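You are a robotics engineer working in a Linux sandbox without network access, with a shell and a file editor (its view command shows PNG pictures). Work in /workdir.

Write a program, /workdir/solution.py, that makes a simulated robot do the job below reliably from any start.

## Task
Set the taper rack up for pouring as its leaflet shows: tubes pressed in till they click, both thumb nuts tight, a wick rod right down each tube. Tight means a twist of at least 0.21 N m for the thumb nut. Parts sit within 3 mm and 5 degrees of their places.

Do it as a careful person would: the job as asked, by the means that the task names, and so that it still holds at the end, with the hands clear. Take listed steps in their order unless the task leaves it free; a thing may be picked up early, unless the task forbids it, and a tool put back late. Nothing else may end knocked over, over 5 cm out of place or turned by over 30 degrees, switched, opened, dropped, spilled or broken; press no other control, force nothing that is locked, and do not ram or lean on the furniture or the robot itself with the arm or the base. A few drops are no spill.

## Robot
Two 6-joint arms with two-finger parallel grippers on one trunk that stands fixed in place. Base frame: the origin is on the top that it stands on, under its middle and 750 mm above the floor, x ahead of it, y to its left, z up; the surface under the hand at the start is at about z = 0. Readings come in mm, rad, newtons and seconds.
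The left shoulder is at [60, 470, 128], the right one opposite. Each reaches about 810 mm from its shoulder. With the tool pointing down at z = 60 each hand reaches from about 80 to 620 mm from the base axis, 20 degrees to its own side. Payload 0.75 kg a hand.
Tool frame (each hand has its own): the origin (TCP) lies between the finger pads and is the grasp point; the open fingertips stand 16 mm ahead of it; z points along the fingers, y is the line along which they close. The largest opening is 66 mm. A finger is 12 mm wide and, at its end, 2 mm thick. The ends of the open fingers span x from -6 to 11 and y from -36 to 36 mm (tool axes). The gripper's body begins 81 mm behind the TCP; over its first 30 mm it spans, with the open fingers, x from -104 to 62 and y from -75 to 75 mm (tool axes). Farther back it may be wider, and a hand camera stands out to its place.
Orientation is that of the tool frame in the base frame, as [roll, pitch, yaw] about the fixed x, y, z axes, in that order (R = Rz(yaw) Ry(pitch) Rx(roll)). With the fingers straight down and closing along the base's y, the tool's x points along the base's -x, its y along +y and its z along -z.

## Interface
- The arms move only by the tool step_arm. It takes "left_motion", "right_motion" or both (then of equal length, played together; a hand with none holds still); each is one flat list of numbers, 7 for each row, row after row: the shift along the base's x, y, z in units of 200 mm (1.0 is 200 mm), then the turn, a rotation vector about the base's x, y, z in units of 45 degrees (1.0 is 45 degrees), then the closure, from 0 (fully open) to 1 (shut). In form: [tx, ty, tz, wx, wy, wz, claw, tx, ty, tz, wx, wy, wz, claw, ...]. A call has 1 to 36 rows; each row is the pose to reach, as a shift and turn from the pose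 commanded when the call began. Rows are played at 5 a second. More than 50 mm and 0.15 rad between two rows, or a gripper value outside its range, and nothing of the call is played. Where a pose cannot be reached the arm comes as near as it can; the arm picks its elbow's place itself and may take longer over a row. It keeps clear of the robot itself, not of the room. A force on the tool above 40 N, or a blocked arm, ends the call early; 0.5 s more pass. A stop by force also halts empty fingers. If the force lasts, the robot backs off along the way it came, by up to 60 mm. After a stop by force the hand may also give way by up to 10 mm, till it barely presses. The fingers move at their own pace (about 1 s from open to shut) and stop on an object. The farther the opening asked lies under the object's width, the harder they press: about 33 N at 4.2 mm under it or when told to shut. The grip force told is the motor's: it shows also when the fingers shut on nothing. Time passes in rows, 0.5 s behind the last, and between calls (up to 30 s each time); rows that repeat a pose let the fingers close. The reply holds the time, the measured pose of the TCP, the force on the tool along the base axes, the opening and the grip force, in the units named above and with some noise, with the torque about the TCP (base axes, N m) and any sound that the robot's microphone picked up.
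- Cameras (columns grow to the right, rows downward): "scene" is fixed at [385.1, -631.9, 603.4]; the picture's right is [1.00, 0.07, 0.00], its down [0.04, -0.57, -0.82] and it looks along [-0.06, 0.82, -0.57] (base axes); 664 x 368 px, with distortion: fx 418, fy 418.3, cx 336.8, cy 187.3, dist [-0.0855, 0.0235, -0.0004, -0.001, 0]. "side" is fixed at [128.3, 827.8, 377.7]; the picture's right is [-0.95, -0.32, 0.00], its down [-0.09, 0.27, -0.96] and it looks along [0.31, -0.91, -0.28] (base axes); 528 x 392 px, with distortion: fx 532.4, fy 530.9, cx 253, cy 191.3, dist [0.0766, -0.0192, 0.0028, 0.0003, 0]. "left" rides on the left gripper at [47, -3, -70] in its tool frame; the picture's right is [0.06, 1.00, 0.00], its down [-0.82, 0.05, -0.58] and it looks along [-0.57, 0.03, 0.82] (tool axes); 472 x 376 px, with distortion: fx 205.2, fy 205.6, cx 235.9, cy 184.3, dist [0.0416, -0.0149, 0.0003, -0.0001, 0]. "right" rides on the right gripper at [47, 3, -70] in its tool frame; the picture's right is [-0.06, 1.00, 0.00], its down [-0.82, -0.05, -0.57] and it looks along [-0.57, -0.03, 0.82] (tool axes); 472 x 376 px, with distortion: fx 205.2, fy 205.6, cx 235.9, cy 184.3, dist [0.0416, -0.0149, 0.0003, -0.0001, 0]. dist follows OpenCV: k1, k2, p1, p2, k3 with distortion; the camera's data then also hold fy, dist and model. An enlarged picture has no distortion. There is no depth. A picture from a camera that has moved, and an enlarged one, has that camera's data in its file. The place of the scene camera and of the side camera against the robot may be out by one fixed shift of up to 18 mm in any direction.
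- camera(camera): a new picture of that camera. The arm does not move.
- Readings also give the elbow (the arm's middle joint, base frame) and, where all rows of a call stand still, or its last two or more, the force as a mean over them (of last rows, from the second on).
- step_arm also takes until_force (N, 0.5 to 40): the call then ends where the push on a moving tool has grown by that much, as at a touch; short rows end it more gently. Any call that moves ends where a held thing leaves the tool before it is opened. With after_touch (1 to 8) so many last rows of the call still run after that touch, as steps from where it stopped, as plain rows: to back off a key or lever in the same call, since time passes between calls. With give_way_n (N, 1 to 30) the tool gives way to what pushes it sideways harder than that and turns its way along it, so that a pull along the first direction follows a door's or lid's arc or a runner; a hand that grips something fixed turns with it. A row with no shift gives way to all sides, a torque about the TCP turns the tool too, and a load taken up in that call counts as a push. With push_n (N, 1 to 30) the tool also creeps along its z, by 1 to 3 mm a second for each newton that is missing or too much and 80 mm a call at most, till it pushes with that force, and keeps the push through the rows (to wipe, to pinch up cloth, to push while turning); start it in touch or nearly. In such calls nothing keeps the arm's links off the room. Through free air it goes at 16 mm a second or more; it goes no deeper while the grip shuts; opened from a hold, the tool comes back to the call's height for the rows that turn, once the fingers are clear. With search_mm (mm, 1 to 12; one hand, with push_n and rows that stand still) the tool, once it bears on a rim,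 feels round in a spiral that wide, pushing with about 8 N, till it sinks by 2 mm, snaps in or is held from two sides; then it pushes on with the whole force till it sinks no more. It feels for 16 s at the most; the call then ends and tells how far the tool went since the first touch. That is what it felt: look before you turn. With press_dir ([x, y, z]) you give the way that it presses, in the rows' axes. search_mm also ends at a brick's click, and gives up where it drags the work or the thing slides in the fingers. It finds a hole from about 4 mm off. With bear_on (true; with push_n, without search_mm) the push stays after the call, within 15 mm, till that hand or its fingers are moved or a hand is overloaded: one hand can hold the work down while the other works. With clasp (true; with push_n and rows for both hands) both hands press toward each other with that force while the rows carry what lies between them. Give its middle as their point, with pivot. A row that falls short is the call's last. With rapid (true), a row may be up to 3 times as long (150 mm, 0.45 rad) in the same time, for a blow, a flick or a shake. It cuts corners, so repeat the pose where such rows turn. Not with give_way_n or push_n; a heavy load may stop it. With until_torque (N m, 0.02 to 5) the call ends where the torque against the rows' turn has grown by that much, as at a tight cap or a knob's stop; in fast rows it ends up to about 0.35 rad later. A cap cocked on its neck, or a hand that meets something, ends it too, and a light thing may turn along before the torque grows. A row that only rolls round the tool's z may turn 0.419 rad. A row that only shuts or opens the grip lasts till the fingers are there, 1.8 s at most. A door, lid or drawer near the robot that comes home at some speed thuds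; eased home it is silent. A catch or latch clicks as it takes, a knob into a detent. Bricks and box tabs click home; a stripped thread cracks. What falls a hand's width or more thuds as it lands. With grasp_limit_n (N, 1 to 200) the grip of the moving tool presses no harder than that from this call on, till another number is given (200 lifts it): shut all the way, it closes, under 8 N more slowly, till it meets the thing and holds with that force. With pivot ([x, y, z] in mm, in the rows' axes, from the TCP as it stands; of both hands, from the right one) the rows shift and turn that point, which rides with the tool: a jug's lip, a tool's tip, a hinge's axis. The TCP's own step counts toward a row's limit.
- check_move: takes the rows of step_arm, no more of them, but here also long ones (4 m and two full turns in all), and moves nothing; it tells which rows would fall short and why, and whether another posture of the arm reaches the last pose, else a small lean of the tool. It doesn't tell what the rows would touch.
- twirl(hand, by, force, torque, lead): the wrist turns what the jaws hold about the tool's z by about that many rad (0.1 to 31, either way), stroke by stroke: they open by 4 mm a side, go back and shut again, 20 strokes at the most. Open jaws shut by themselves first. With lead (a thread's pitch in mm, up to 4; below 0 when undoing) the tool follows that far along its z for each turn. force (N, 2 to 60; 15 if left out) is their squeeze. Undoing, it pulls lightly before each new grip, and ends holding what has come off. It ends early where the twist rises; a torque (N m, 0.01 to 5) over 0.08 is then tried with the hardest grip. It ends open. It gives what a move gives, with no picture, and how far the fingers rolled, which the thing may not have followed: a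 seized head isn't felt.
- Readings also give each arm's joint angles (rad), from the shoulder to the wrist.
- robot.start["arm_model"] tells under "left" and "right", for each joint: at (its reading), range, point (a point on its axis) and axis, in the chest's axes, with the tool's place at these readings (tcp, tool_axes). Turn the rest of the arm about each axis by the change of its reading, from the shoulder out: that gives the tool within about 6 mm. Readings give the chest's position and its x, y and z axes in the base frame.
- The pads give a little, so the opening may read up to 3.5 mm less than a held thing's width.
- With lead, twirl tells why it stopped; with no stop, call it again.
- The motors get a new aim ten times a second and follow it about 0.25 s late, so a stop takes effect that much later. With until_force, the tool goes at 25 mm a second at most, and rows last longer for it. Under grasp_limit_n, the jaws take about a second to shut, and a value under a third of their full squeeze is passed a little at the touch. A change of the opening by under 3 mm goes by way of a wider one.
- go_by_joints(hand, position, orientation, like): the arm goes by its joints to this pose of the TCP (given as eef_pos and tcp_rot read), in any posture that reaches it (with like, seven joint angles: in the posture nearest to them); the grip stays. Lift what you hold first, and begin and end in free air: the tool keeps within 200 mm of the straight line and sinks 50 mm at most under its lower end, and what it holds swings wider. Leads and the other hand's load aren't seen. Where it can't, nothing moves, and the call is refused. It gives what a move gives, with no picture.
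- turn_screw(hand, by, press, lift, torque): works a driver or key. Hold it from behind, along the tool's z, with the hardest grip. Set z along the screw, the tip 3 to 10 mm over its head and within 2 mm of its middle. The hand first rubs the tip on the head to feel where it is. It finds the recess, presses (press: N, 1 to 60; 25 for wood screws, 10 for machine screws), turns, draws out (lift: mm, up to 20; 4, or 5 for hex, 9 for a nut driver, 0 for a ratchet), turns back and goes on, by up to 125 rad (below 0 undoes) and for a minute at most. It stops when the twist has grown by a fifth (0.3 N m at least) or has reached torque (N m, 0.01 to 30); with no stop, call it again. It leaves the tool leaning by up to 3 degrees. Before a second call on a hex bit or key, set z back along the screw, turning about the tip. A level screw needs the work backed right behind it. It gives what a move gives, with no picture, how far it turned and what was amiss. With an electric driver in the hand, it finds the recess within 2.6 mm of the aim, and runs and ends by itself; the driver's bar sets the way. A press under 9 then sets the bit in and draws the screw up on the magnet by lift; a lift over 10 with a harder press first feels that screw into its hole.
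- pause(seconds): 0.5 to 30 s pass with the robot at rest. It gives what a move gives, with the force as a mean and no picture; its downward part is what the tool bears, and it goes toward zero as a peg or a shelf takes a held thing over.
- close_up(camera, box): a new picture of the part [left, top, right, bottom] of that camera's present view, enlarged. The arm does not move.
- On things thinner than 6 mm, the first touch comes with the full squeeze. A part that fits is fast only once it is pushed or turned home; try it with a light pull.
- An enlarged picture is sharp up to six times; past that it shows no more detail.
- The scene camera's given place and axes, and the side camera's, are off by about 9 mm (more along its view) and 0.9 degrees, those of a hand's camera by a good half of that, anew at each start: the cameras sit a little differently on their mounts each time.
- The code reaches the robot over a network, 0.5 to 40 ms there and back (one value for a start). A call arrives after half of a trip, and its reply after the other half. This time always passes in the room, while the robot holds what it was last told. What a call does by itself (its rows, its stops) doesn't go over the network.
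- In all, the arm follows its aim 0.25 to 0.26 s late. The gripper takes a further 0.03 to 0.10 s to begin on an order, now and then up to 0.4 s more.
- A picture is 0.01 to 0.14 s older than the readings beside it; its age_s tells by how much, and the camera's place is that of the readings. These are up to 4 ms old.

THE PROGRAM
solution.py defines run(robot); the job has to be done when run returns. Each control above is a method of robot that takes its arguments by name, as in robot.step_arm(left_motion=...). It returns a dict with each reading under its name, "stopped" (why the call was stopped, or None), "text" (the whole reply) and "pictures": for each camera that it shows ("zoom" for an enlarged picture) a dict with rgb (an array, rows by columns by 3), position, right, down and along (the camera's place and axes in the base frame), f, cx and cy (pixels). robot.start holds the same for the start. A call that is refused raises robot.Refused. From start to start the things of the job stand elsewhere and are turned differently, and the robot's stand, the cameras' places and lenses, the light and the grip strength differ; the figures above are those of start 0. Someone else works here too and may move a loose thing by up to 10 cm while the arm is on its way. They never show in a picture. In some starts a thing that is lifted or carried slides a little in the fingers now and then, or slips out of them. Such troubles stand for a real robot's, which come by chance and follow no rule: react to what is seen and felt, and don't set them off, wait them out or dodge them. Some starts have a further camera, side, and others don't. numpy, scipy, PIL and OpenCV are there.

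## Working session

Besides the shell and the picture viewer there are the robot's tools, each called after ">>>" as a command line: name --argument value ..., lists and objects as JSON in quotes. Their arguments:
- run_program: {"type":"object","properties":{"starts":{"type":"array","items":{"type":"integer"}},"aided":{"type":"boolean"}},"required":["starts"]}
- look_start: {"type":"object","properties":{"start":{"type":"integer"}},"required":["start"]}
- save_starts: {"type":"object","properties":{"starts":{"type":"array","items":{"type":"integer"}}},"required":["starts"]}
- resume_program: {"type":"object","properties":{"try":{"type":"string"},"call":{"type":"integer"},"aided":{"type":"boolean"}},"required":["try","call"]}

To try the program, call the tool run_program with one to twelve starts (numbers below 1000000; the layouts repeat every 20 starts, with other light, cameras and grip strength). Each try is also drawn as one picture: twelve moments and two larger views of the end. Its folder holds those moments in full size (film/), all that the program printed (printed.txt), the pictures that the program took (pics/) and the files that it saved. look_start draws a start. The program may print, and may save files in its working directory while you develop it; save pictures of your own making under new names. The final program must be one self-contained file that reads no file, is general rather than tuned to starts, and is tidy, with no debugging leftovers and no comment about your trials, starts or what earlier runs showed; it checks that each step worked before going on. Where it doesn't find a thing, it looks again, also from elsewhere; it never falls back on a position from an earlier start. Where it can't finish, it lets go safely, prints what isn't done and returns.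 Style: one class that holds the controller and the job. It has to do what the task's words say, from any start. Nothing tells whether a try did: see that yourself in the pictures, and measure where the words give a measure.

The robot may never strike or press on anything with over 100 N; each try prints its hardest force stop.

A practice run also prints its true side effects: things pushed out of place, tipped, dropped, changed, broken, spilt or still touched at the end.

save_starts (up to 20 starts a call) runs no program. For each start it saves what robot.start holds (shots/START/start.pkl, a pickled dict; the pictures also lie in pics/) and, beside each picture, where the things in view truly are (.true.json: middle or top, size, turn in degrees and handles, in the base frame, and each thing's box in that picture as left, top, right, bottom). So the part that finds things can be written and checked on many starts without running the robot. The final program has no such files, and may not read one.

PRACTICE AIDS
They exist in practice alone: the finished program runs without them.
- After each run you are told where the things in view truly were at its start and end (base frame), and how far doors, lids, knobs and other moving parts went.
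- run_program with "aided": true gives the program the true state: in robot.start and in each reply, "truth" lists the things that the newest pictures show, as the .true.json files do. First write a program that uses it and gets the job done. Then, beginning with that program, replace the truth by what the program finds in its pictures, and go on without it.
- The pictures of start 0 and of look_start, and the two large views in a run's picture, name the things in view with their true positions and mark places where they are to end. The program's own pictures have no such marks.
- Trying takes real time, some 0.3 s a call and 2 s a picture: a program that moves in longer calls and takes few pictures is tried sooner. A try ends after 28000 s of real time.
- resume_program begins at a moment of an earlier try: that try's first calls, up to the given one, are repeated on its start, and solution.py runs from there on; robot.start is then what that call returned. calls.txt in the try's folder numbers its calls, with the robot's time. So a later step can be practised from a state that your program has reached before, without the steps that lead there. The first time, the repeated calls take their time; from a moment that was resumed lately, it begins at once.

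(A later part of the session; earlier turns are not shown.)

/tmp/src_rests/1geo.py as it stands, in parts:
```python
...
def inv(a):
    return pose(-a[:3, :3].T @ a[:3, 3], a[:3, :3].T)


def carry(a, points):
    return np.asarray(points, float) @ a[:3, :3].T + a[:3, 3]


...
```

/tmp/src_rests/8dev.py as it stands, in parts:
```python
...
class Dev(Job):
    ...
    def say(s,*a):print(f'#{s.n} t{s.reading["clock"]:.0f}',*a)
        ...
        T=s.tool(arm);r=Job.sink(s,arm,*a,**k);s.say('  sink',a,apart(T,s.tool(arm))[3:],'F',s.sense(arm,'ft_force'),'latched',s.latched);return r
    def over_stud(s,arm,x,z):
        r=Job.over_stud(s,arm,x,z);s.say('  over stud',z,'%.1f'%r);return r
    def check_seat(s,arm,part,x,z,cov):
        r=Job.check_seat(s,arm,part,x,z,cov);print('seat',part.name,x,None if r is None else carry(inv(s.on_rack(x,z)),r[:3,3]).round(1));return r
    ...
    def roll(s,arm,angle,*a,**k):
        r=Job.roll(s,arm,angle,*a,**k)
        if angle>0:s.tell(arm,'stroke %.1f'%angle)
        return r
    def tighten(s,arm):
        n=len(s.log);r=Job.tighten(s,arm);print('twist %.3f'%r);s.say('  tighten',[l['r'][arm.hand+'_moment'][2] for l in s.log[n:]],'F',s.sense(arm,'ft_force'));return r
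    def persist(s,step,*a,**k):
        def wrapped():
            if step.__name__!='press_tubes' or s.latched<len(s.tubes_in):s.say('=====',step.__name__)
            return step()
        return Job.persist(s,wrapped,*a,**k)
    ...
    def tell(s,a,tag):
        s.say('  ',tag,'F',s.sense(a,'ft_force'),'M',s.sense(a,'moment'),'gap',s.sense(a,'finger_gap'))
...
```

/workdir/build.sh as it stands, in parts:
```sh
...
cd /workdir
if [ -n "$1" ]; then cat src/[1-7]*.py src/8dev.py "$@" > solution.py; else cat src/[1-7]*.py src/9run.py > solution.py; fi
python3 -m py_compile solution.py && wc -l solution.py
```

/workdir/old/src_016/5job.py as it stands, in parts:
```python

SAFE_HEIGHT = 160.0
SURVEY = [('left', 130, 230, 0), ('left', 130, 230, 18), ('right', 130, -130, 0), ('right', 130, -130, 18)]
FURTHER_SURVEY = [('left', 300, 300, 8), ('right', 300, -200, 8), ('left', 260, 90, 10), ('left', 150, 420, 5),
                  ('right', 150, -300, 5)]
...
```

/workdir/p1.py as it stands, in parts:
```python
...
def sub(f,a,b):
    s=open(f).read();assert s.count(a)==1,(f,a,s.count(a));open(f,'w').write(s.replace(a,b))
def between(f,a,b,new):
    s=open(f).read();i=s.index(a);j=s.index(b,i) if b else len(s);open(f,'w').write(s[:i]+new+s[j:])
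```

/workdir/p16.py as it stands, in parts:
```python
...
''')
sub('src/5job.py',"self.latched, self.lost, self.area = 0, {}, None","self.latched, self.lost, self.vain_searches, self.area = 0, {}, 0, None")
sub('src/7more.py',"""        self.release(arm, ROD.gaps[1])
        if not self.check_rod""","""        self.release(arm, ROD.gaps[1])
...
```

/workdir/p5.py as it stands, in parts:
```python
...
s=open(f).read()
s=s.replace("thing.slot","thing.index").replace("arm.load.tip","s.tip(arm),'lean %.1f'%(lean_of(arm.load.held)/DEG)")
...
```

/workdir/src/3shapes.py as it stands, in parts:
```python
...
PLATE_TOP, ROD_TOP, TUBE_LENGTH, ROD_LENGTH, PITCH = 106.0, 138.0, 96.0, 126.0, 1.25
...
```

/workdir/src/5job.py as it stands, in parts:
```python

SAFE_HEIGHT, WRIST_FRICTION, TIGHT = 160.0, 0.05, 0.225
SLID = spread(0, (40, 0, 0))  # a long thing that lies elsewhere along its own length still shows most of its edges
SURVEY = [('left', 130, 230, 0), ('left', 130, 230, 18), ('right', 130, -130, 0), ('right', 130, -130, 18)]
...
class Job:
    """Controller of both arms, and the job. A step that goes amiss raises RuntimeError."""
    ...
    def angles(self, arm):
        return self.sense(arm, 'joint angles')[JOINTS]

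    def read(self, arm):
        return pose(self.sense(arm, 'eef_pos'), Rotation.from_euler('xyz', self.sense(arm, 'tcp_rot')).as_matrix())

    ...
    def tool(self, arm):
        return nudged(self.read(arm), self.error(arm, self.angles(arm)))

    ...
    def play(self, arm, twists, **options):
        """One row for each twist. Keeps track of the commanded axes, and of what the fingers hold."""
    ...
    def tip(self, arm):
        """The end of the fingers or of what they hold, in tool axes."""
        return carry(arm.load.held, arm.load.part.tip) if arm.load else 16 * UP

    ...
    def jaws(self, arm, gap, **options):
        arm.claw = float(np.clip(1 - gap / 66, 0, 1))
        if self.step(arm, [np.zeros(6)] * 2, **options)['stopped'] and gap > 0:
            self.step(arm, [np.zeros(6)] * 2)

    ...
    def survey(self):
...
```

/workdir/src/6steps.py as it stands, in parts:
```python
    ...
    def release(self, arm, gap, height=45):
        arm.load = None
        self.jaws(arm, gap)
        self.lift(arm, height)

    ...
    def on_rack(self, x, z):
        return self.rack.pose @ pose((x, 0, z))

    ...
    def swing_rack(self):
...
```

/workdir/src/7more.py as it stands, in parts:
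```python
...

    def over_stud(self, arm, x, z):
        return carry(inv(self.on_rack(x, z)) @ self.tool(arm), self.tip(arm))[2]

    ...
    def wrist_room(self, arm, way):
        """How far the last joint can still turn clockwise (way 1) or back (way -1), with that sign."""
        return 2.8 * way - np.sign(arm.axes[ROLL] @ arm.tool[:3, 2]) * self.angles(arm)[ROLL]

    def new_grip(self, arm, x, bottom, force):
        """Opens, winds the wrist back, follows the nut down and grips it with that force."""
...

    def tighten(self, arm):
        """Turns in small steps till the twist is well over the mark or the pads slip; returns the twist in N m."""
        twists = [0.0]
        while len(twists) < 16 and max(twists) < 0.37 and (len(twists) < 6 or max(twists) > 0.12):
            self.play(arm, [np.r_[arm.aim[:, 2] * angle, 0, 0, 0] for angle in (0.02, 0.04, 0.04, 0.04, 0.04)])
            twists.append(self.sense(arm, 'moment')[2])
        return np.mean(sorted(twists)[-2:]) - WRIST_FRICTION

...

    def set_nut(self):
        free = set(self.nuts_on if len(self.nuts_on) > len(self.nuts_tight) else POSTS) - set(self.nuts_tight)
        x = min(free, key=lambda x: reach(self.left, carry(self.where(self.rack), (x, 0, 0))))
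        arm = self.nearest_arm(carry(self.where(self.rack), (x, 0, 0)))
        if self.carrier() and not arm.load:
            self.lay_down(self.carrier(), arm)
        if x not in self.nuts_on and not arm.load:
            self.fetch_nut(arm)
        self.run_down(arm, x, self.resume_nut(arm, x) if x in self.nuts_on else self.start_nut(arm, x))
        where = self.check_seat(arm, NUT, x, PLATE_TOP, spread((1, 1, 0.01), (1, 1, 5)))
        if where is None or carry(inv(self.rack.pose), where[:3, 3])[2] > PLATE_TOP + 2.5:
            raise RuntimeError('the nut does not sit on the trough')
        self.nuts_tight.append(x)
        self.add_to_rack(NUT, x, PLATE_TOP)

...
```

>>> run_program --starts '[52,18]' --aided true

```text
start 52: the program ran to its end; ended at 707 s after 438 calls; force stops 0; side effects: tr nut0 is still touched; picture: runs/027_start52/film.png
truly, at the start (base frame, mm): rack base middle [421.0, 88.0, 59.0], turned 122.0 degrees; wick rod middle [459.0, -163.0, 71.0], turned 78.0 degrees; wick rod middle [471.0, -109.0, 71.0], turned 78.0 degrees; wick rod middle [418.0, -95.0, 71.0], turned 78.0 degrees; wick rod middle [404.0, -150.0, 71.0], turned 78.0 degrees; pouring trough middle [274.0, 129.0, 10.0], turned 94.0 degrees; mould tube middle [404.0, 289.0, 59.0], turned 78.0 degrees; mould tube middle [416.0, 344.0, 59.0], turned 78.0 degrees; mould tube middle [361.0, 356.0, 59.0], turned 78.0 degrees; mould tube middle [349.0, 301.0, 59.0], turned 78.0 degrees; thumb nut middle [126.0, 146.0, 8.0], turned -152.0 degrees; thumb nut middle [181.0, -114.0, 8.0], turned 81.0 degrees; rod block middle [438.0, -129.0, 20.0], turned -102.0 degrees; tube block middle [383.0, 322.0, 11.0], turned -102.0 degrees; taper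 rack leaflet middle [641.0, 3.0, 133.0], turned -88.0 degrees; lantern post middle [410.0, -380.0, 69.0], turned -90.0 degrees
truly, at the end (base frame, mm): rack base middle [410.0, 117.0, 59.0], turned 123.0 degrees; wick rod middle [459.0, -163.0, 71.0], turned 78.0 degrees; wick rod middle [471.0, -109.0, 71.0], turned 78.0 degrees; wick rod middle [418.0, -95.0, 71.0], turned 78.0 degrees; wick rod middle [404.0, -150.0, 71.0], turned 78.0 degrees; pouring trough middle [409.0, 118.0, 108.0], turned 122.0 degrees; mould tube middle [404.0, 289.0, 59.0], turned 78.0 degrees; mould tube middle [416.0, 344.0, 59.0], turned 78.0 degrees; mould tube middle [361.0, 356.0, 59.0], turned 78.0 degrees; mould tube middle [349.0, 301.0, 59.0], turned 78.0 degrees; thumb nut middle [348.0, 214.0, 114.0], turned -106.0 degrees; thumb nut middle [181.0, -114.0, 8.0], turned 81.0 degrees; tube block middle [383.0, 322.0, 11.0], turned -102.0 degrees; lantern post middle [410.0, -380.0, 69.0], turned -90.0 degrees; lantern post middle [410.0, -440.0, 69.0], turned -90.0 degrees; lantern roof middle [295.0, -420.0, 32.0], turned -85.0 degrees
KeyError() | wall 1193 clock 708 | latched | 0 | Trying again: the trough is no longer where it was seen. | Trying again: the nut is not between the fingers. | Trying again: the nut is not between the fingers. | Trying again: the nut is not between the fingers. | Trying again: the nut is not between the fingers. | right_eef_pos: [295.7, -407.5, 286.0] | right_tcp_rot: [-3.054, -0.002, -2.721] | right_ft_force: [0.0, -0.2, 0.2] | right_mean force: [-0.01, -0.06, -0.01] | right_moment: [0.01, 0.02, -0.02] | right_finger_gap: 66.1 | right_gripper_force: 0.1 | right_joint angles: [0.332, -0.37, 0.0, 1.754, -0.089, 1.751, -0.106] | right_elbow: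 [11.5, -487.5, 427.9] | chest position: [0.1, 0.1, 127.9] | chest axes: [[1.0, 0.0, 0.0], [0.0, 1.0, 0.0], [0.0, 0.0, 1.0]] | fingers rolled: 2.007 | strokes: 2 | Traceback (most recent call last): | KeyError

start 18: the program ran to its end; ended at 522 s after 314 calls; force stops 0; side effects: none; picture: runs/027_start18/film.png
truly, at the start (base frame, mm): rack base middle [342.0, 112.0, 59.0], turned -82.0 degrees; wick rod middle [437.0, -128.0, 71.0], turned 93.0 degrees; wick rod middle [434.0, -72.0, 71.0], turned 93.0 degrees; wick rod middle [379.0, -73.0, 71.0], turned 93.0 degrees; wick rod middle [381.0, -130.0, 71.0], turned 93.0 degrees; pouring trough middle [145.0, -23.0, 10.0], turned 100.0 degrees; mould tube middle [412.0, 333.0, 59.0], turned 90.0 degrees; mould tube middle [412.0, 389.0, 59.0], turned 90.0 degrees; mould tube middle [356.0, 389.0, 59.0], turned 90.0 degrees; mould tube middle [356.0, 333.0, 59.0], turned 90.0 degrees; thumb nut middle [204.0, 221.0, 8.0], turned -168.0 degrees; thumb nut middle [232.0, 32.0, 8.0], turned 103.0 degrees; lantern post middle [420.0, -390.0, 69.0], turned -90.0 degrees; lantern post middle [360.0, -390.0, 69.0], turned -90.0 degrees; lantern post middle [420.0, -330.0, 69.0], turned -90.0 degrees; lantern post middle [360.0, -330.0, 69.0], turned -90.0 degrees
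truly, at the end (base frame, mm): rack base middle [336.0, 120.0, 59.0], turned -79.0 degrees; wick rod middle [437.0, -128.0, 71.0], turned 93.0 degrees; wick rod middle [434.0, -72.0, 71.0], turned 93.0 degrees; wick rod middle [379.0, -73.0, 71.0], turned 93.0 degrees; wick rod middle [381.0, -130.0, 71.0], turned 93.0 degrees; pouring trough middle [335.0, 121.0, 108.0], turned 101.0 degrees; mould tube middle [412.0, 333.0, 59.0], turned 90.0 degrees; mould tube middle [412.0, 389.0, 59.0], turned 90.0 degrees; mould tube middle [356.0, 389.0, 59.0], turned 90.0 degrees; mould tube middle [356.0, 333.0, 59.0], turned 90.0 degrees; thumb nut middle [314.0, 233.0, 114.0], turned 41.0 degrees; thumb nut middle [232.0, 32.0, 8.0], turned 103.0 degrees; tube block middle [384.0, 361.0, 11.0], turned -90.0 degrees; lantern post middle [360.0, -390.0, 69.0], turned -90.0 degrees; lantern post middle [360.0, -330.0, 69.0], turned -90.0 degrees; taper rack leaflet middle [579.0, 139.0, 133.0], turned -89.0 degrees
KeyError() | wall 848 clock 522 | latched | 0 | Trying again: the nut is not between the fingers. | Trying again: the nut is not between the fingers. | right_eef_pos: [284.0, -398.1, 288.1] | right_tcp_rot: [3.112, -0.014, -2.758] | right_ft_force: [0.6, 0.5, 0.3] | right_mean force: [-0.08, 0.06, -0.02] | right_moment: [-0.04, 0.01, 0.0] | right_finger_gap: 65.8 | right_gripper_force: 0.1 | right_joint angles: [0.288, -0.379, 0.0, 1.751, 0.028, 1.785, -0.093] | right_elbow: [5.8, -484.3, 430.1] | chest position: [0.0, -0.0, 128.1] | chest axes: [[1.0, 0.0, 0.0], [0.0, 1.0, 0.0], [0.0, 0.0, 1.0]] | fingers rolled: 0.0 | strokes: 1 | stopped: the grip shut on nothing | Traceback (most recent call last): | KeyError
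```

```bash
cd /workdir; for s in 52 18; do grep -E "^  >|Trying|over stud" runs/027_start$s/out.txt | cut -c1-170 | awk '/> start/{n++} n>=1' | head -75; echo; done
```

```text
  > start roll 161.4 Mz -0.01 gap 27.0 grip 21.8 z 128.1 [(-86.0, 114.0)] [122.0]  
  > slow roll 159.9 Mz 0.05 gap 26.9 grip 21.8 z 128.1 [(-86.0, 114.0)] [122.0]  
  > slow roll 157.1 Mz 0.02 gap 26.8 grip 21.8 z 127.9 [(-86.0, 114.0)] [122.0]  
  > slow roll 155.5 Mz 0.08 gap 26.6 grip 23.0 z 127.9 [(-86.0, 114.0)] [122.0]  
  > slow roll 153.4 Mz 0.14 gap 26.6 grip 22.0 z 127.9 [(-87.0, 114.0)] [122.0]  
  > slow roll 151.4 Mz 0.15 gap 26.6 grip 22.3 z 127.8 [(-88.0, 114.0)] [122.0]  
  > slow roll 149.3 Mz 0.2 gap 26.6 grip 22.1 z 127.8 [(-90.0, 114.0)] [122.0]  
  > slow roll 147.0 Mz 0.18 gap 26.6 grip 22.1 z 127.8 [(-91.0, 114.0)] [122.0]  
  > slow roll 145.1 Mz 0.25 gap 26.6 grip 21.7 z 127.8 [(-93.0, 114.0)] [122.0]  
  > slow roll 142.8 Mz 0.22 gap 26.3 grip 22.1 z 127.8 [(-94.0, 114.0)] [122.0]  
  > slow roll 140.8 Mz 0.25 gap 26.3 grip 22.4 z 127.8 [(-95.0, 114.0)] [122.0]  
  > slow roll 138.1 Mz 0.26 gap 26.4 grip 22.2 z 127.8 [(-96.0, 114.0)] [122.0]  
  > slow roll 136.0 Mz 0.23 gap 26.6 grip 22.0 z 127.8 [(-96.0, 114.0)] [122.0]  
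  > slow roll 133.7 Mz 0.26 gap 26.7 grip 21.9 z 127.8 [(-96.0, 114.0)] [122.0]  
  > slow roll 130.8 Mz 0.21 gap 27.0 grip 22.1 z 127.6 [(-97.0, 114.0)] [122.0]  
  > slow roll 127.2 Mz 0.01 gap 26.8 grip 21.7 z 128.0 [(-97.0, 114.0)] [122.0]  
#159 t289   over stud 110.5 1.9
  > grip roll 160.2 Mz 0.06 gap 27.4 grip 22.3 z 127.3 [(-97.0, 114.0)] [122.0]  
  > mid roll 115.9 Mz 0.14 gap 25.9 grip 21.9 z 125.9 [(-97.0, 114.0)] [122.0]  
#164 t298   over stud 110.5 -2.2
  > grip roll 160.4 Mz -0.03 gap 27.3 grip 21.4 z 124.6 [(-97.0, 114.0)] [122.0]  
  > mid roll 116.0 Mz 0.16 gap 26.0 grip 22.5 z 124.4 [(-98.0, 114.0)] [122.0]  
#169 t306   over stud 110.5 -0.4
  > grip roll 160.4 Mz -0.01 gap 27.1 grip 22.1 z 125.3 [(-98.0, 114.0)] [122.0]  
  > fast roll 68.7 Mz 0.02 gap 23.9 grip 22.6 z 122.7 [(-102.0, 114.0)] [122.0]  
#174 t312   over stud 110.5 -0.1
  > grip roll 160.8 Mz -0.01 gap 27.0 grip 21.8 z 125.6 [(-102.0, 114.0)] [122.0]  
  > fast roll 69.8 Mz 0.05 gap 0.0 grip 17.7 z 123.7 [(-104.0, 114.0)] [122.0] stopped in row 6 (left hand): the held thing left the tool;  
#179 t319   over stud 110.5 2.0
Trying again: the nut is not between the fingers.
#195 t341   over stud 110.5 1.8
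  > start roll 161.3 Mz 0.05 gap 26.7 grip 21.8 z 125.3 [(-103.0, 114.0)] [123.0]  
  > slow roll 160.7 Mz 0.25 gap 26.7 grip 22.0 z 125.3 [(-103.0, 114.0)] [123.0]  
  > slow roll 158.1 Mz 0.21 gap 26.8 grip 21.8 z 125.2 [(-103.0, 114.0)] [123.0]  
  > slow roll 155.6 Mz 0.17 gap 27.1 grip 22.4 z 125.2 [(-103.0, 114.0)] [123.0]  
  > slow roll 153.4 Mz 0.18 gap 27.0 grip 21.9 z 125.2 [(-103.0, 114.0)] [123.0]  
  > slow roll 150.7 Mz 0.18 gap 27.0 grip 22.3 z 125.2 [(-103.0, 114.0)] [123.0]  
  > slow roll 148.5 Mz 0.15 gap 27.0 grip 22.1 z 125.1 [(-103.0, 114.0)] [123.0]  
  > slow roll 146.3 Mz 0.13 gap 27.0 grip 22.2 z 125.1 [(-103.0, 114.0)] [123.0]  
  > slow roll 143.4 Mz 0.08 gap 27.0 grip 22.2 z 125.1 [(-103.0, 114.0)] [123.0]  
  > slow roll 141.2 Mz 0.06 gap 26.9 grip 22.2 z 125.3 [(-103.0, 114.0)] [123.0]  
  > slow roll 138.5 Mz 0.05 gap 26.5 grip 22.0 z 125.3 [(-103.0, 114.0)] [123.0]  
  > slow roll 136.6 Mz 0.1 gap 26.2 grip 21.9 z 125.2 [(-103.0, 114.0)] [123.0]  
  > slow roll 134.5 Mz 0.11 gap 26.2 grip 22.3 z 125.2 [(-103.0, 114.0)] [123.0]  
  > slow roll 132.4 Mz 0.18 gap 26.2 grip 22.1 z 125.1 [(-103.0, 114.0)] [123.0]  
  > slow roll 130.4 Mz 0.2 gap 26.4 grip 22.0 z 125.1 [(-103.0, 114.0)] [123.0]  
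  > slow roll 128.1 Mz 0.22 gap 26.4 grip 21.7 z 125.0 [(-103.0, 114.0)] [123.0]  
#214 t368   over stud 110.5 -0.8
  > grip roll 160.9 Mz 0.03 gap 26.9 grip 22.4 z 125.0 [(-103.0, 114.0)] [123.0]  
  > mid roll 115.1 Mz 0.06 gap 26.5 grip 21.8 z 125.1 [(-104.0, 114.0)] [123.0]  
#219 t376   over stud 110.5 -0.7
  > grip roll 160.2 Mz 0.05 gap 26.7 grip 22.0 z 125.7 [(-104.0, 114.0)] [123.0]  
  > mid roll 115.0 Mz 0.08 gap 26.3 grip 22.2 z 125.5 [(-104.0, 114.0)] [123.0]  
#224 t384   over stud 110.5 0.9
  > grip roll 160.3 Mz 0.03 gap 26.5 grip 21.8 z 126.6 [(-104.0, 114.0)] [123.0]  
  > fast roll 68.1 Mz -0.01 gap 0.3 grip 16.3 z 123.9 [(-106.0, 114.0)] [121.0] stopped in row 6 (left hand): the held thing left the tool;  
#229 t391   over stud 110.5 3.3
Trying again: the nut is not between the fingers.
#245 t414   over stud 110.5 -0.2
  > start roll 162.5 Mz -0.04 gap 26.9 grip 21.7 z 125.9 [(-107.0, 114.0)] [120.0]  
  > slow roll 161.1 Mz 0.09 gap 26.4 grip 21.7 z 125.9 [(-107.0, 114.0)] [120.0]  
  > slow roll 159.4 Mz 0.17 gap 26.4 grip 22.1 z 125.9 [(-107.0, 114.0)] [120.0]  
  > slow roll 157.6 Mz 0.28 gap 26.4 grip 22.3 z 125.9 [(-107.0, 114.0)] [120.0]  
  > slow roll 155.7 Mz 0.3 gap 26.7 grip 21.8 z 125.9 [(-107.0, 114.0)] [120.0]  
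  > slow roll 152.3 Mz 0.11 gap 26.9 grip 21.8 z 126.0 [(-107.0, 114.0)] [120.0]  
  > slow roll 150.3 Mz 0.21 gap 27.1 grip 22.0 z 126.0 [(-107.0, 114.0)] [120.0]  
  > slow roll 148.2 Mz 0.21 gap 27.1 grip 22.1 z 126.0 [(-107.0, 114.0)] [120.0]  
  > slow roll 145.2 Mz 0.14 gap 27.1 grip 22.1 z 125.9 [(-107.0, 114.0)] [120.0]  
  > slow roll 142.8 Mz 0.14 gap 27.1 grip 22.2 z 125.9 [(-107.0, 114.0)] [120.0]  
  > slow roll 140.9 Mz 0.14 gap 27.1 grip 21.8 z 125.9 [(-107.0, 114.0)] [120.0]  
  > slow roll 137.9 Mz 0.09 gap 27.0 grip 22.0 z 125.7 [(-107.0, 114.0)] [120.0]  
  > slow roll 135.0 Mz 0.07 gap 27.0 grip 22.1 z 125.6 [(-107.0, 114.0)] [120.0]  
  > slow roll 132.8 Mz 0.02 gap 26.5 grip 22.1 z 125.6 [(-107.0, 114.0)] [120.0]  
  > slow roll 130.9 Mz 0.04 gap 26.5 grip 22.1 z 125.5 [(-107.0, 114.0)] [120.0]  
  > slow roll 129.5 Mz 0.17 gap 26.5 grip 21.5 z 125.5 [(-107.0, 114.0)] [120.0]  

  > start roll 160.1 Mz -0.04 gap 26.7 grip 23.0 z 126.4 [(56.0, 114.0)] [-82.0]  
  > slow roll 159.0 Mz 0.22 gap 26.7 grip 22.9 z 126.4 [(55.0, 114.0)] [-82.0]  
  > slow roll 156.8 Mz 0.23 gap 26.7 grip 22.9 z 126.4 [(53.0, 114.0)] [-82.0]  
  > slow roll 153.7 Mz 0.05 gap 26.6 grip 23.2 z 126.4 [(53.0, 114.0)] [-82.0]  
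  > slow roll 152.1 Mz 0.11 gap 26.5 grip 22.8 z 126.4 [(53.0, 114.0)] [-82.0]  
  > slow roll 149.5 Mz 0.13 gap 26.0 grip 23.2 z 126.4 [(52.0, 114.0)] [-82.0]  
  > slow roll 147.3 Mz 0.13 gap 26.2 grip 22.9 z 126.4 [(52.0, 114.0)] [-82.0]  
  > slow roll 145.4 Mz 0.22 gap 26.1 grip 22.9 z 126.4 [(52.0, 114.0)] [-82.0]  
  > slow roll 143.1 Mz 0.2 gap 26.0 grip 22.6 z 126.4 [(51.0, 114.0)] [-82.0]  
  > slow roll 141.0 Mz 0.26 gap 26.0 grip 23.1 z 126.2 [(50.0, 114.0)] [-82.0]  
  > slow roll 139.0 Mz 0.24 gap 26.0 grip 22.5 z 126.3 [(50.0, 114.0)] [-82.0]  
  > slow roll 136.8 Mz 0.29 gap 26.0 grip 23.0 z 126.4 [(49.0, 114.0)] [-82.0]  
  > slow roll 133.8 Mz 0.18 gap 25.3 grip 22.8 z 126.5 [(49.0, 114.0)] [-82.0]  
  > slow roll 132.6 Mz 0.32 gap 25.3 grip 23.2 z 126.4 [(48.0, 114.0)] [-82.0]  
  > slow roll 130.8 Mz 0.38 gap 25.2 grip 23.1 z 126.4 [(46.0, 114.0)] [-82.0]  
  > slow roll 128.8 Mz 0.47 gap 25.3 grip 23.4 z 126.5 [(45.0, 114.0)] [-82.0]  
#139 t253   over stud 110.5 -2.1
  > grip roll 160.1 Mz -0.01 gap 26.4 grip 23.0 z 123.6 [(45.0, 114.0)] [-82.0]  
  > mid roll 115.1 Mz 0.15 gap 26.9 grip 22.9 z 125.0 [(45.0, 114.0)] [-82.0]  
#144 t261   over stud 110.5 -1.5
  > grip roll 160.3 Mz 0.07 gap 26.2 grip 23.0 z 124.4 [(45.0, 114.0)] [-82.0]  
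  > mid roll 116.3 Mz 0.24 gap 27.0 grip 23.0 z 125.4 [(44.0, 114.0)] [-82.0]  
#149 t270   over stud 110.5 0.2
  > grip roll 159.9 Mz 0.01 gap 26.5 grip 22.8 z 125.8 [(44.0, 114.0)] [-82.0]  
  > fast roll 69.9 Mz -0.03 gap 0.2 grip 18.3 z 126.6 [(42.0, 114.0)] [-82.0] stopped in row 6 (left hand): the held thing left the tool;  
#154 t276   over stud 110.5 3.4
Trying again: the nut is not between the fingers.
#171 t302   over stud 110.5 -1.8
  > start roll 162.1 Mz -0.02 gap 26.4 grip 23.0 z 124.6 [(43.0, 114.0)] [-82.0]  
  > slow roll 161.0 Mz 0.11 gap 26.4 grip 23.5 z 124.6 [(43.0, 114.0)] [-82.0]  
  > slow roll 159.1 Mz 0.18 gap 26.4 grip 23.0 z 124.7 [(43.0, 114.0)] [-82.0]  
  > slow roll 157.4 Mz 0.23 gap 26.4 grip 22.7 z 124.7 [(43.0, 114.0)] [-82.0]  
  > slow roll 154.9 Mz 0.26 gap 26.4 grip 22.8 z 124.8 [(43.0, 114.0)] [-82.0]  
  > slow roll 152.4 Mz 0.21 gap 26.9 grip 22.9 z 124.8 [(43.0, 114.0)] [-82.0]  
  > slow roll 150.0 Mz 0.18 gap 26.9 grip 23.0 z 124.9 [(43.0, 114.0)] [-82.0]  
  > slow roll 147.8 Mz 0.18 gap 27.1 grip 23.6 z 124.9 [(43.0, 114.0)] [-82.0]  
  > slow roll 145.3 Mz 0.13 gap 27.1 grip 22.5 z 124.6 [(43.0, 114.0)] [-82.0]  
  > slow roll 142.7 Mz 0.16 gap 27.1 grip 23.3 z 124.6 [(43.0, 114.0)] [-82.0]  
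  > slow roll 140.2 Mz 0.1 gap 27.1 grip 22.7 z 124.6 [(43.0, 114.0)] [-82.0]  
  > slow roll 138.1 Mz 0.06 gap 26.9 grip 22.5 z 124.5 [(43.0, 114.0)] [-82.0]  
  > slow roll 135.4 Mz 0.01 gap 26.9 grip 22.9 z 124.5 [(43.0, 114.0)] [-82.0]  
  > slow roll 132.8 Mz 0.04 gap 26.2 grip 23.0 z 124.5 [(43.0, 114.0)] [-82.0]  
  > slow roll 131.2 Mz 0.09 gap 26.7 grip 23.3 z 124.5 [(43.0, 114.0)] [-82.0]  
  > slow roll 129.3 Mz 0.15 gap 26.3 grip 23.2 z 124.6 [(43.0, 114.0)] [-82.0]  
#190 t330   over stud 110.5 -0.3
  > grip roll 160.0 Mz -0.05 gap 26.2 grip 23.3 z 125.7 [(43.0, 114.0)] [-82.0]  
  > mid roll 114.8 Mz 0.06 gap 26.2 grip 22.7 z 125.5 [(42.0, 114.0)] [-82.0]  
#195 t338   over stud 110.5 0.4
  > grip roll 159.7 Mz -0.06 gap 26.3 grip 23.2 z 126.1 [(42.0, 114.0)] [-82.0]  
  > mid roll 114.6 Mz 0.04 gap 26.5 grip 23.2 z 125.6 [(42.0, 114.0)] [-82.0]  
#200 t346   over stud 110.5 0.8
  > grip roll 159.8 Mz -0.04 gap 26.5 grip 23.2 z 126.0 [(42.0, 114.0)] [-82.0]  
  > fast roll 68.9 Mz 0.05 gap 0.0 grip 17.4 z 125.3 [(41.0, 115.0)] [-82.0] stopped in row 6 (left hand): the held thing left the tool;  
#205 t353   over stud 110.5 1.5
  > grip roll 160.6 Mz -0.05 gap 26.1 grip 23.0 z 126.6 [(41.0, 114.0)] [-82.0]  
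  > fast roll 70.8 Mz -0.01 gap 0.0 grip 17.9 z 123.0 [(41.0, 114.0)] [-82.0] stopped in row 6 (left hand): the held thing left the tool;  
#210 t360   over stud 110.5 0.1
Trying again: the nut is not between the fingers.
#226 t385   over stud 110.5 -1.5
  > start roll 161.5 Mz -0.04 gap 26.7 grip 22.5 z 123.8 [(43.0, 114.0)] [-80.0]  
  > slow roll 160.3 Mz 0.06 gap 26.7 grip 22.8 z 123.8 [(43.0, 114.0)] [-80.0]  
  > slow roll 158.4 Mz 0.16 gap 26.7 grip 22.1 z 123.9 [(43.0, 114.0)] [-80.0]  
  > slow roll 156.8 Mz 0.19 gap 26.7 grip 22.9 z 123.9 [(42.0, 114.0)] [-80.0]  
  > slow roll 154.6 Mz 0.3 gap 26.5 grip 22.8 z 123.9 [(42.0, 114.0)] [-80.0]  
  > slow roll 152.3 Mz 0.26 gap 26.5 grip 22.9 z 123.9 [(42.0, 114.0)] [-80.0]  
  > slow roll 149.9 Mz 0.25 gap 26.6 grip 22.7 z 123.8 [(42.0, 114.0)] [-80.0]  
  > slow roll 147.2 Mz 0.2 gap 27.2 grip 23.1 z 123.8 [(42.0, 114.0)] [-80.0]  
  > slow roll 145.0 Mz 0.16 gap 27.2 grip 22.9 z 123.8 [(42.0, 114.0)] [-80.0]  
  > slow roll 142.4 Mz 0.18 gap 27.2 grip 22.8 z 123.8 [(42.0, 114.0)] [-80.0]  
  > slow roll 140.2 Mz 0.13 gap 27.2 grip 23.0 z 123.8 [(42.0, 114.0)] [-80.0]  
  > slow roll 137.8 Mz 0.09 gap 26.8 grip 23.6 z 123.7 [(42.0, 114.0)] [-80.0]  
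  > slow roll 135.3 Mz 0.09 gap 26.9 grip 23.4 z 123.6 [(42.0, 114.0)] [-80.0]  
  > slow roll 132.7 Mz -0.01 gap 26.2 grip 22.7 z 123.7 [(42.0, 114.0)] [-80.0]  
  > slow roll 131.1 Mz 0.06 gap 26.1 grip 22.8 z 123.7 [(42.0, 114.0)] [-80.0]  
  > slow roll 129.2 Mz 0.13 gap 26.6 grip 22.7 z 123.6 [(42.0, 114.0)] [-80.0]  
```

```bash
cd /workdir && for s in 52 18; do grep -E "^  >|Trying" runs/027_start$s/out.txt | cut -c1-170 | tail -48; echo; done; grep -B3 -A22 "fingers rolled" runs/027_start52/out.txt | grep -v "^right\|^chest" | head -30
```

```text
  > slow roll 139.3 Mz 0.09 gap 27.0 grip 22.1 z 126.0 [(-106.0, 114.0)] [123.0]  
  > slow roll 137.3 Mz 0.09 gap 26.9 grip 22.5 z 125.9 [(-106.0, 114.0)] [123.0]  
  > slow roll 134.6 Mz 0.06 gap 26.5 grip 22.1 z 125.9 [(-106.0, 114.0)] [123.0]  
  > slow roll 132.6 Mz 0.08 gap 26.8 grip 21.9 z 126.1 [(-106.0, 114.0)] [123.0]  
  > slow roll 130.7 Mz 0.1 gap 26.4 grip 22.0 z 126.1 [(-106.0, 114.0)] [123.0]  
  > slow roll 128.4 Mz 0.14 gap 26.3 grip 21.6 z 126.0 [(-106.0, 114.0)] [123.0]  
  > grip roll 160.1 Mz 0.03 gap 26.6 grip 22.2 z 125.8 [(-106.0, 114.0)] [123.0]  
  > mid roll 115.6 Mz 0.18 gap 27.2 grip 22.5 z 125.8 [(-107.0, 114.0)] [123.0]  
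  > grip roll 160.1 Mz 0.0 gap 26.6 grip 21.7 z 125.5 [(-107.0, 114.0)] [123.0]  
  > mid roll 115.7 Mz 0.21 gap 26.7 grip 22.1 z 125.4 [(-107.0, 114.0)] [123.0]  
  > grip roll 160.6 Mz -0.05 gap 26.6 grip 21.8 z 126.2 [(-107.0, 114.0)] [123.0]  
  > fast roll 68.9 Mz 0.05 gap 3.3 grip 22.1 z 124.7 [(-107.0, 115.0)] [123.0]  
  > grip roll 160.9 Mz -0.07 gap 27.0 grip 22.6 z 125.5 [(-107.0, 114.0)] [123.0]  
  > fast roll 68.8 Mz 0.06 gap 16.2 grip 21.6 z 123.8 [(-108.0, 115.0)] [123.0]  
  > grip roll 160.7 Mz -0.01 gap 27.0 grip 21.8 z 124.5 [(-108.0, 114.0)] [123.0]  
  > until 0.20 roll 156.0 Mz -0.1 gap 27.0 grip 22.4 z 124.5 [(-108.0, 114.0)] [123.0] stopped in row 3 (left hand): the torque grew by the amount  
  > grip roll 160.7 Mz -0.04 gap 26.6 grip 22.3 z 124.5 [(-108.0, 114.0)] [123.0]  
  > until 0.25 roll 154.9 Mz 0.02 gap 26.6 grip 22.0 z 124.5 [(-108.0, 114.0)] [123.0] stopped in row 3 (left hand): the torque grew by the amount  
  > grip roll 160.6 Mz -0.01 gap 26.5 grip 22.1 z 124.5 [(-108.0, 114.0)] [123.0]  
  > until 0.30 roll 93.0 Mz 0.28 gap 26.5 grip 21.9 z 125.5 [(-108.0, 114.0)] [123.0]  
  > grip roll 161.0 Mz -0.03 gap 26.6 grip 21.6 z 125.5 [(-108.0, 114.0)] [123.0]  
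  > until 0.35 roll 93.7 Mz 0.3 gap 26.6 grip 21.2 z 125.6 [(-108.0, 114.0)] [123.0]  
  > grip roll 160.8 Mz -0.03 gap 26.5 grip 21.7 z 124.5 [(-108.0, 114.0)] [123.0]  
  > until 0.40 roll 93.2 Mz 0.28 gap 26.5 grip 22.1 z 125.3 [(-108.0, 114.0)] [123.0]  
  > grip roll 161.4 Mz -0.04 gap 26.6 grip 21.6 z 125.2 [(-108.0, 114.0)] [123.0]  
  > ft_elbow: [134.0, 400.3, 415.6]
  > twirl roll 46.6 Mz 0.04 gap 41.2 grip 0.0 z 126.3 [(-108.0, 114.0)] [123.0]  
  > shut roll 46.6 Mz -0.01 gap 26.9 grip 22.2 z 125.9 [(-108.0, 114.0)] [123.0]  
  > undo roll 47.6 Mz -0.19 gap 26.9 grip 22.3 z 125.9 [(-108.0, 114.0)] [123.0]  
  > undo roll 50.0 Mz -0.13 gap 27.0 grip 22.0 z 125.9 [(-108.0, 114.0)] [123.0]  
  > undo roll 52.2 Mz -0.12 gap 27.0 grip 22.1 z 125.9 [(-108.0, 114.0)] [123.0]  
  > undo roll 54.8 Mz -0.11 gap 27.0 grip 22.2 z 125.9 [(-108.0, 114.0)] [123.0]  
  > undo roll 57.3 Mz -0.09 gap 26.9 grip 22.3 z 125.8 [(-108.0, 114.0)] [123.0]  
  > undo roll 60.2 Mz -0.1 gap 27.0 grip 21.4 z 125.8 [(-108.0, 114.0)] [123.0]  
  > undo roll 62.4 Mz 0.0 gap 26.7 grip 21.6 z 125.8 [(-108.0, 114.0)] [123.0]  
  > undo roll 64.4 Mz -0.02 gap 26.8 grip 22.0 z 125.8 [(-108.0, 114.0)] [123.0]  
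  > undo roll 66.5 Mz -0.11 gap 26.7 grip 21.8 z 125.8 [(-108.0, 114.0)] [123.0]  
  > undo roll 68.0 Mz -0.16 gap 26.7 grip 22.4 z 125.8 [(-108.0, 114.0)] [123.0]  
  > undo roll 70.1 Mz -0.28 gap 26.7 grip 22.1 z 125.8 [(-107.0, 114.0)] [123.0]  
  > undo roll 72.0 Mz -0.31 gap 26.8 grip 22.1 z 125.8 [(-107.0, 114.0)] [123.0]  
  > undo roll 75.1 Mz -0.25 gap 27.1 grip 21.9 z 125.8 [(-107.0, 114.0)] [123.0]  
  > undo roll 77.5 Mz -0.23 gap 27.0 grip 22.4 z 125.9 [(-107.0, 114.0)] [123.0]  
  > undo roll 79.7 Mz -0.19 gap 27.1 grip 21.8 z 125.8 [(-107.0, 114.0)] [123.0]  
  > undo roll 82.5 Mz -0.14 gap 27.1 grip 22.1 z 125.8 [(-106.0, 114.0)] [123.0]  
  > undo roll 84.7 Mz -0.14 gap 27.3 grip 21.7 z 125.8 [(-106.0, 114.0)] [123.0]  
  > undo roll 87.2 Mz -0.09 gap 26.9 grip 22.0 z 125.8 [(-106.0, 114.0)] [123.0]  
  > undo roll 89.8 Mz -0.04 gap 26.8 grip 22.2 z 125.5 [(-106.0, 114.0)] [123.0]  
  > undo roll 92.5 Mz -0.03 gap 26.9 grip 22.4 z 125.5 [(-106.0, 114.0)] [123.0]  

  > slow roll 140.2 Mz 0.13 gap 27.2 grip 23.0 z 123.8 [(42.0, 114.0)] [-80.0]  
  > slow roll 137.8 Mz 0.09 gap 26.8 grip 23.6 z 123.7 [(42.0, 114.0)] [-80.0]  
  > slow roll 135.3 Mz 0.09 gap 26.9 grip 23.4 z 123.6 [(42.0, 114.0)] [-80.0]  
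  > slow roll 132.7 Mz -0.01 gap 26.2 grip 22.7 z 123.7 [(42.0, 114.0)] [-80.0]  
  > slow roll 131.1 Mz 0.06 gap 26.1 grip 22.8 z 123.7 [(42.0, 114.0)] [-80.0]  
  > slow roll 129.2 Mz 0.13 gap 26.6 grip 22.7 z 123.6 [(42.0, 114.0)] [-80.0]  
  > grip roll 159.5 Mz -0.03 gap 26.3 grip 23.2 z 124.0 [(42.0, 114.0)] [-80.0]  
  > mid roll 115.8 Mz 0.16 gap 27.3 grip 23.4 z 124.1 [(42.0, 114.0)] [-80.0]  
  > grip roll 159.5 Mz 0.0 gap 26.6 grip 22.9 z 125.0 [(42.0, 114.0)] [-80.0]  
  > mid roll 116.3 Mz 0.2 gap 27.1 grip 23.1 z 124.9 [(42.0, 114.0)] [-80.0]  
  > grip roll 159.4 Mz 0.01 gap 26.3 grip 23.3 z 126.0 [(42.0, 114.0)] [-80.0]  
  > fast roll 69.8 Mz 0.18 gap 25.9 grip 22.7 z 125.2 [(41.0, 114.0)] [-80.0]  
  > grip roll 159.6 Mz -0.05 gap 26.4 grip 23.2 z 127.0 [(41.0, 114.0)] [-80.0]  
  > fast roll 70.6 Mz 0.24 gap 26.3 grip 22.9 z 125.0 [(40.0, 114.0)] [-80.0]  
  > grip roll 159.7 Mz 0.01 gap 26.6 grip 23.0 z 124.9 [(40.0, 114.0)] [-80.0]  
  > until 0.20 roll 154.6 Mz -0.13 gap 26.6 grip 22.9 z 125.0 [(40.0, 114.0)] [-80.0] stopped in row 3 (left hand): the torque grew by the amount  
  > grip roll 160.3 Mz -0.06 gap 26.7 grip 22.7 z 125.0 [(40.0, 114.0)] [-80.0]  
  > until 0.25 roll 153.9 Mz -0.04 gap 26.8 grip 22.8 z 124.9 [(40.0, 114.0)] [-80.0] stopped in row 3 (left hand): the torque grew by the amount  
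  > grip roll 160.6 Mz -0.03 gap 26.6 grip 23.4 z 124.8 [(40.0, 114.0)] [-80.0]  
  > until 0.30 roll 90.7 Mz -0.13 gap 14.1 grip 8.1 z 125.5 [(41.0, 114.0)] [-79.0]  
  > grip roll 161.0 Mz -0.04 gap 26.6 grip 23.3 z 125.1 [(41.0, 114.0)] [-79.0]  
  > until 0.35 roll 109.3 Mz 0.01 gap 23.0 grip 22.8 z 125.3 [(41.0, 114.0)] [-79.0] stopped in row 8 (left hand): the torque grew by the amount  
  > grip roll 161.1 Mz -0.07 gap 26.3 grip 23.2 z 125.4 [(41.0, 114.0)] [-79.0]  
  > until 0.40 roll 128.1 Mz -0.13 gap 20.5 grip 20.6 z 125.5 [(41.0, 114.0)] [-79.0] stopped in row 5 (left hand): the torque grew by the amount  
  > grip roll 161.1 Mz -0.07 gap 25.0 grip 22.7 z 125.7 [(41.0, 114.0)] [-79.0]  
  > .0]
  > twirl roll 159.3 Mz 0.0 gap 0.0 grip 18.0 z 128.8 [(41.0, 114.0)] [-79.0] the grip shut on nothing 
  > shut roll 159.3 Mz 0.02 gap 0.0 grip 17.5 z 128.6 [(41.0, 114.0)] [-79.0]  
  > undo roll 161.2 Mz -0.03 gap 0.0 grip 18.6 z 128.3 [(41.0, 114.0)] [-79.0]  
  > undo roll 163.7 Mz -0.02 gap 0.0 grip 17.6 z 127.0 [(41.0, 114.0)] [-79.0]  
  > undo roll 166.3 Mz -0.01 gap 0.0 grip 18.3 z 127.0 [(41.0, 114.0)] [-79.0]  
  > undo roll 168.2 Mz -0.02 gap 0.0 grip 18.2 z 127.0 [(41.0, 114.0)] [-79.0]  
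  > undo roll 170.7 Mz 0.0 gap 0.0 grip 18.3 z 127.0 [(41.0, 114.0)] [-79.0]  
  > undo roll 173.1 Mz 0.0 gap 0.0 grip 18.0 z 127.1 [(41.0, 114.0)] [-79.0]  
  > undo roll 175.0 Mz 0.0 gap 0.0 grip 17.6 z 127.2 [(41.0, 114.0)] [-79.0]  
  > undo roll 175.2 Mz -0.01 gap 0.0 grip 18.4 z 127.3 [(41.0, 114.0)] [-79.0]  
  > undo roll 175.4 Mz -0.01 gap 0.0 grip 18.2 z 127.3 [(41.0, 114.0)] [-79.0]  
  > undo roll 175.4 Mz 0.03 gap 0.0 grip 18.6 z 127.0 [(41.0, 114.0)] [-79.0]  
  > undo roll 175.4 Mz -0.01 gap 0.0 grip 17.9 z 127.2 [(41.0, 114.0)] [-79.0]  
  > undo roll 175.4 Mz -0.02 gap 0.0 grip 18.0 z 126.8 [(41.0, 114.0)] [-79.0]  
  > undo roll 175.2 Mz 0.01 gap 0.0 grip 18.0 z 126.4 [(41.0, 114.0)] [-79.0]  
  > undo roll 175.3 Mz 0.02 gap 0.0 grip 18.5 z 125.9 [(41.0, 114.0)] [-79.0]  
  > undo roll 175.3 Mz -0.03 gap 0.0 grip 18.1 z 124.4 [(41.0, 114.0)] [-79.0]  
  > undo roll 175.4 Mz -0.02 gap 0.0 grip 18.3 z 124.3 [(41.0, 114.0)] [-79.0]  
  > undo roll 175.3 Mz -0.01 gap 0.0 grip 18.1 z 123.9 [(41.0, 114.0)] [-79.0]  
  > undo roll 175.2 Mz 0.04 gap 0.0 grip 18.1 z 122.7 [(41.0, 114.0)] [-79.0]  
  > undo roll 175.1 Mz -0.03 gap 0.0 grip 18.5 z 121.0 [] [-79.0]  
  > undo roll 175.3 Mz -0.04 gap 0.0 grip 17.5 z 119.4 [] [-79.0]  

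fingers rolled: 2.007
strokes: 2
  > twirl roll 46.6 Mz 0.04 gap 41.2 grip 0.0 z 126.3 [(-108.0, 114.0)] [123.0]  
  > shut roll 46.6 Mz -0.01 gap 26.9 grip 22.2 z 125.9 [(-108.0, 114.0)] [123.0]  
  > undo roll 47.6 Mz -0.19 gap 26.9 grip 22.3 z 125.9 [(-108.0, 114.0)] [123.0]  
  > undo roll 50.0 Mz -0.13 gap 27.0 grip 22.0 z 125.9 [(-108.0, 114.0)] [123.0]  
  > undo roll 52.2 Mz -0.12 gap 27.0 grip 22.1 z 125.9 [(-108.0, 114.0)] [123.0]  
  > undo roll 54.8 Mz -0.11 gap 27.0 grip 22.2 z 125.9 [(-108.0, 114.0)] [123.0]  
  > undo roll 57.3 Mz -0.09 gap 26.9 grip 22.3 z 125.8 [(-108.0, 114.0)] [123.0]  
  > undo roll 60.2 Mz -0.1 gap 27.0 grip 21.4 z 125.8 [(-108.0, 114.0)] [123.0]  
  > undo roll 62.4 Mz 0.0 gap 26.7 grip 21.6 z 125.8 [(-108.0, 114.0)] [123.0]  
  > undo roll 64.4 Mz -0.02 gap 26.8 grip 22.0 z 125.8 [(-108.0, 114.0)] [123.0]  
  > undo roll 66.5 Mz -0.11 gap 26.7 grip 21.8 z 125.8 [(-108.0, 114.0)] [123.0]  
  > undo roll 68.0 Mz -0.16 gap 26.7 grip 22.4 z 125.8 [(-108.0, 114.0)] [123.0]  
  > undo roll 70.1 Mz -0.28 gap 26.7 grip 22.1 z 125.8 [(-107.0, 114.0)] [123.0]  
  > undo roll 72.0 Mz -0.31 gap 26.8 grip 22.1 z 125.8 [(-107.0, 114.0)] [123.0]  
  > undo roll 75.1 Mz -0.25 gap 27.1 grip 21.9 z 125.8 [(-107.0, 114.0)] [123.0]  
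  > undo roll 77.5 Mz -0.23 gap 27.0 grip 22.4 z 125.9 [(-107.0, 114.0)] [123.0]  
  > undo roll 79.7 Mz -0.19 gap 27.1 grip 21.8 z 125.8 [(-107.0, 114.0)] [123.0]  
  > undo roll 82.5 Mz -0.14 gap 27.1 grip 22.1 z 125.8 [(-106.0, 114.0)] [123.0]  
  > undo roll 84.7 Mz -0.14 gap 27.3 grip 21.7 z 125.8 [(-106.0, 114.0)] [123.0]  
  > undo roll 87.2 Mz -0.09 gap 26.9 grip 22.0 z 125.8 [(-106.0, 114.0)] [123.0]  
  > undo roll 89.8 Mz -0.04 gap 26.8 grip 22.2 z 125.5 [(-106.0, 114.0)] [123.0]  
```

```bash
cd /workdir && cat > p17.py <<'E'
from p1 import *
between('src/7more.py','    def tighten(self, arm):','    def set_nut(','''    def tighten(self, arm, x):
        """Short strokes with the full grip; tells whether the nut has borne a twist over the one asked for.
        A weak grip slips before the first marks are reached, but each stroke takes the nut a little further."""
        for mark in TWIST_MARKS:
            self.new_grip(arm, x, PLATE_TOP, 200)
            if self.roll(arm, 0.8, 0.21, until_torque=mark)['stopped']:
                return True
        return False

    def run_down(self, arm, x, bottom):
        """Spins a nut down with a light grip, stroke by stroke, and tightens it."""
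        self.jaws(arm, 0, grasp_limit_n=10)
        tries = 0
        while tries < 3:
            angle, near = self.wrist_room(arm, 1), bottom < PLATE_TOP + 2
            stopped = self.roll(arm, angle, **({'until_torque': 0.1} if near else {}))['stopped']
            bottom -= angle * PITCH / (2 * np.pi)
            if stopped or bottom < PLATE_TOP - 1.5:
                if self.tighten(arm, x):
                    return self.release(arm, 44)
                tries += 1
            self.new_grip(arm, x, max(bottom - 0.5, PLATE_TOP), 10)
        raise RuntimeError('the nut does not get tight')

''')
sub('src/5job.py',"SAFE_HEIGHT, WRIST_FRICTION, TIGHT = 160.0, 0.05, 0.225\n","SAFE_HEIGHT = 160.0\nTWIST_MARKS = (0.34, 0.32, 0.3, 0.28, 0.26, 0.25, 0.24, 0.23)  # N m beyond the wrist's friction; 0.21 counts as tight\n")
between('src/8dev.py','    def tighten(s,arm):','    def persist(','''    def tighten(s,arm,x):
        n=len(s.log);r=Job.tighten(s,arm,x);m=[l['kw']['until_torque'] for l in s.log[n:] if 'until_torque' in l['kw']];print('twist',m[-1],r);return r
''')
between('src/8dev.py','    def over_stud(s','    def check_seat(','''    def over_stud(s,arm,x,z):
        r=Job.over_stud(s,arm,x,z);s.say('  over stud %.1f'%z,carry(inv(s.on_rack(x,z))@s.tool(arm),s.tip(arm)));return r
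''')
sub('src/8dev.py',"s.tell(arm,'stroke %.1f'%angle)","s.tell(arm,'stroke %.1f roll %.0f %s'%(angle,np.degrees(s.angles(arm)[5]),[t['yaw'] for t in s.reading.get('truth',[]) if t['name']=='rack base' or t['name']=='thumb nut' and np.linalg.norm(t['centre']-s.read(arm)[:3,3])<40]))")
E
python3 p17.py; cat > x_tw.py <<'E'
def experiment(s):
    s.survey();s.swing_rack();s.persist(s.set_trough)
    def tighten(arm,x):
        ok=Dev.tighten(s,arm,x)
        if not ok:return ok
        h=arm.hand
        def show(tag,r=None):
            r=r or s.reading
            p=np.array(r[h+'_eef_pos'])
            t=[(t['yaw'],t['centre'][2]) for t in r.get('truth',[]) if t['name']=='thumb nut' and np.linalg.norm(np.array(t['centre'])-p)<40]
            k=[t['yaw'] for t in r.get('truth',[]) if t['name']=='rack base']
            print('  >',tag,'roll %.1f'%np.degrees(r[h+'_joint angles'][6]),'Mz',r[h+'_moment'][2],'gap',r[h+'_finger_gap'],'grip',r[h+'_gripper_force'],'z',p[2],t,k,(r.get('stopped') or '')[:60],r.get('heard') or '')
        def roll(tag,angles,**k):
            show(tag,s.play(arm,[np.r_[arm.aim[:,2]*a,0,0,0] for a in angles],**k))
        s.jaws(arm,42);s.roll(arm,1);s.jaws(arm,0)
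        for i in range(15):roll('undo',[-.02,-.04,-.04,-.04,-.04])
        return True
    s.tighten=tighten
    s.persist(s.set_nut);s.persist(s.set_nut)
E
./build.sh x_tw.py
```

```text
2011 solution.py
```

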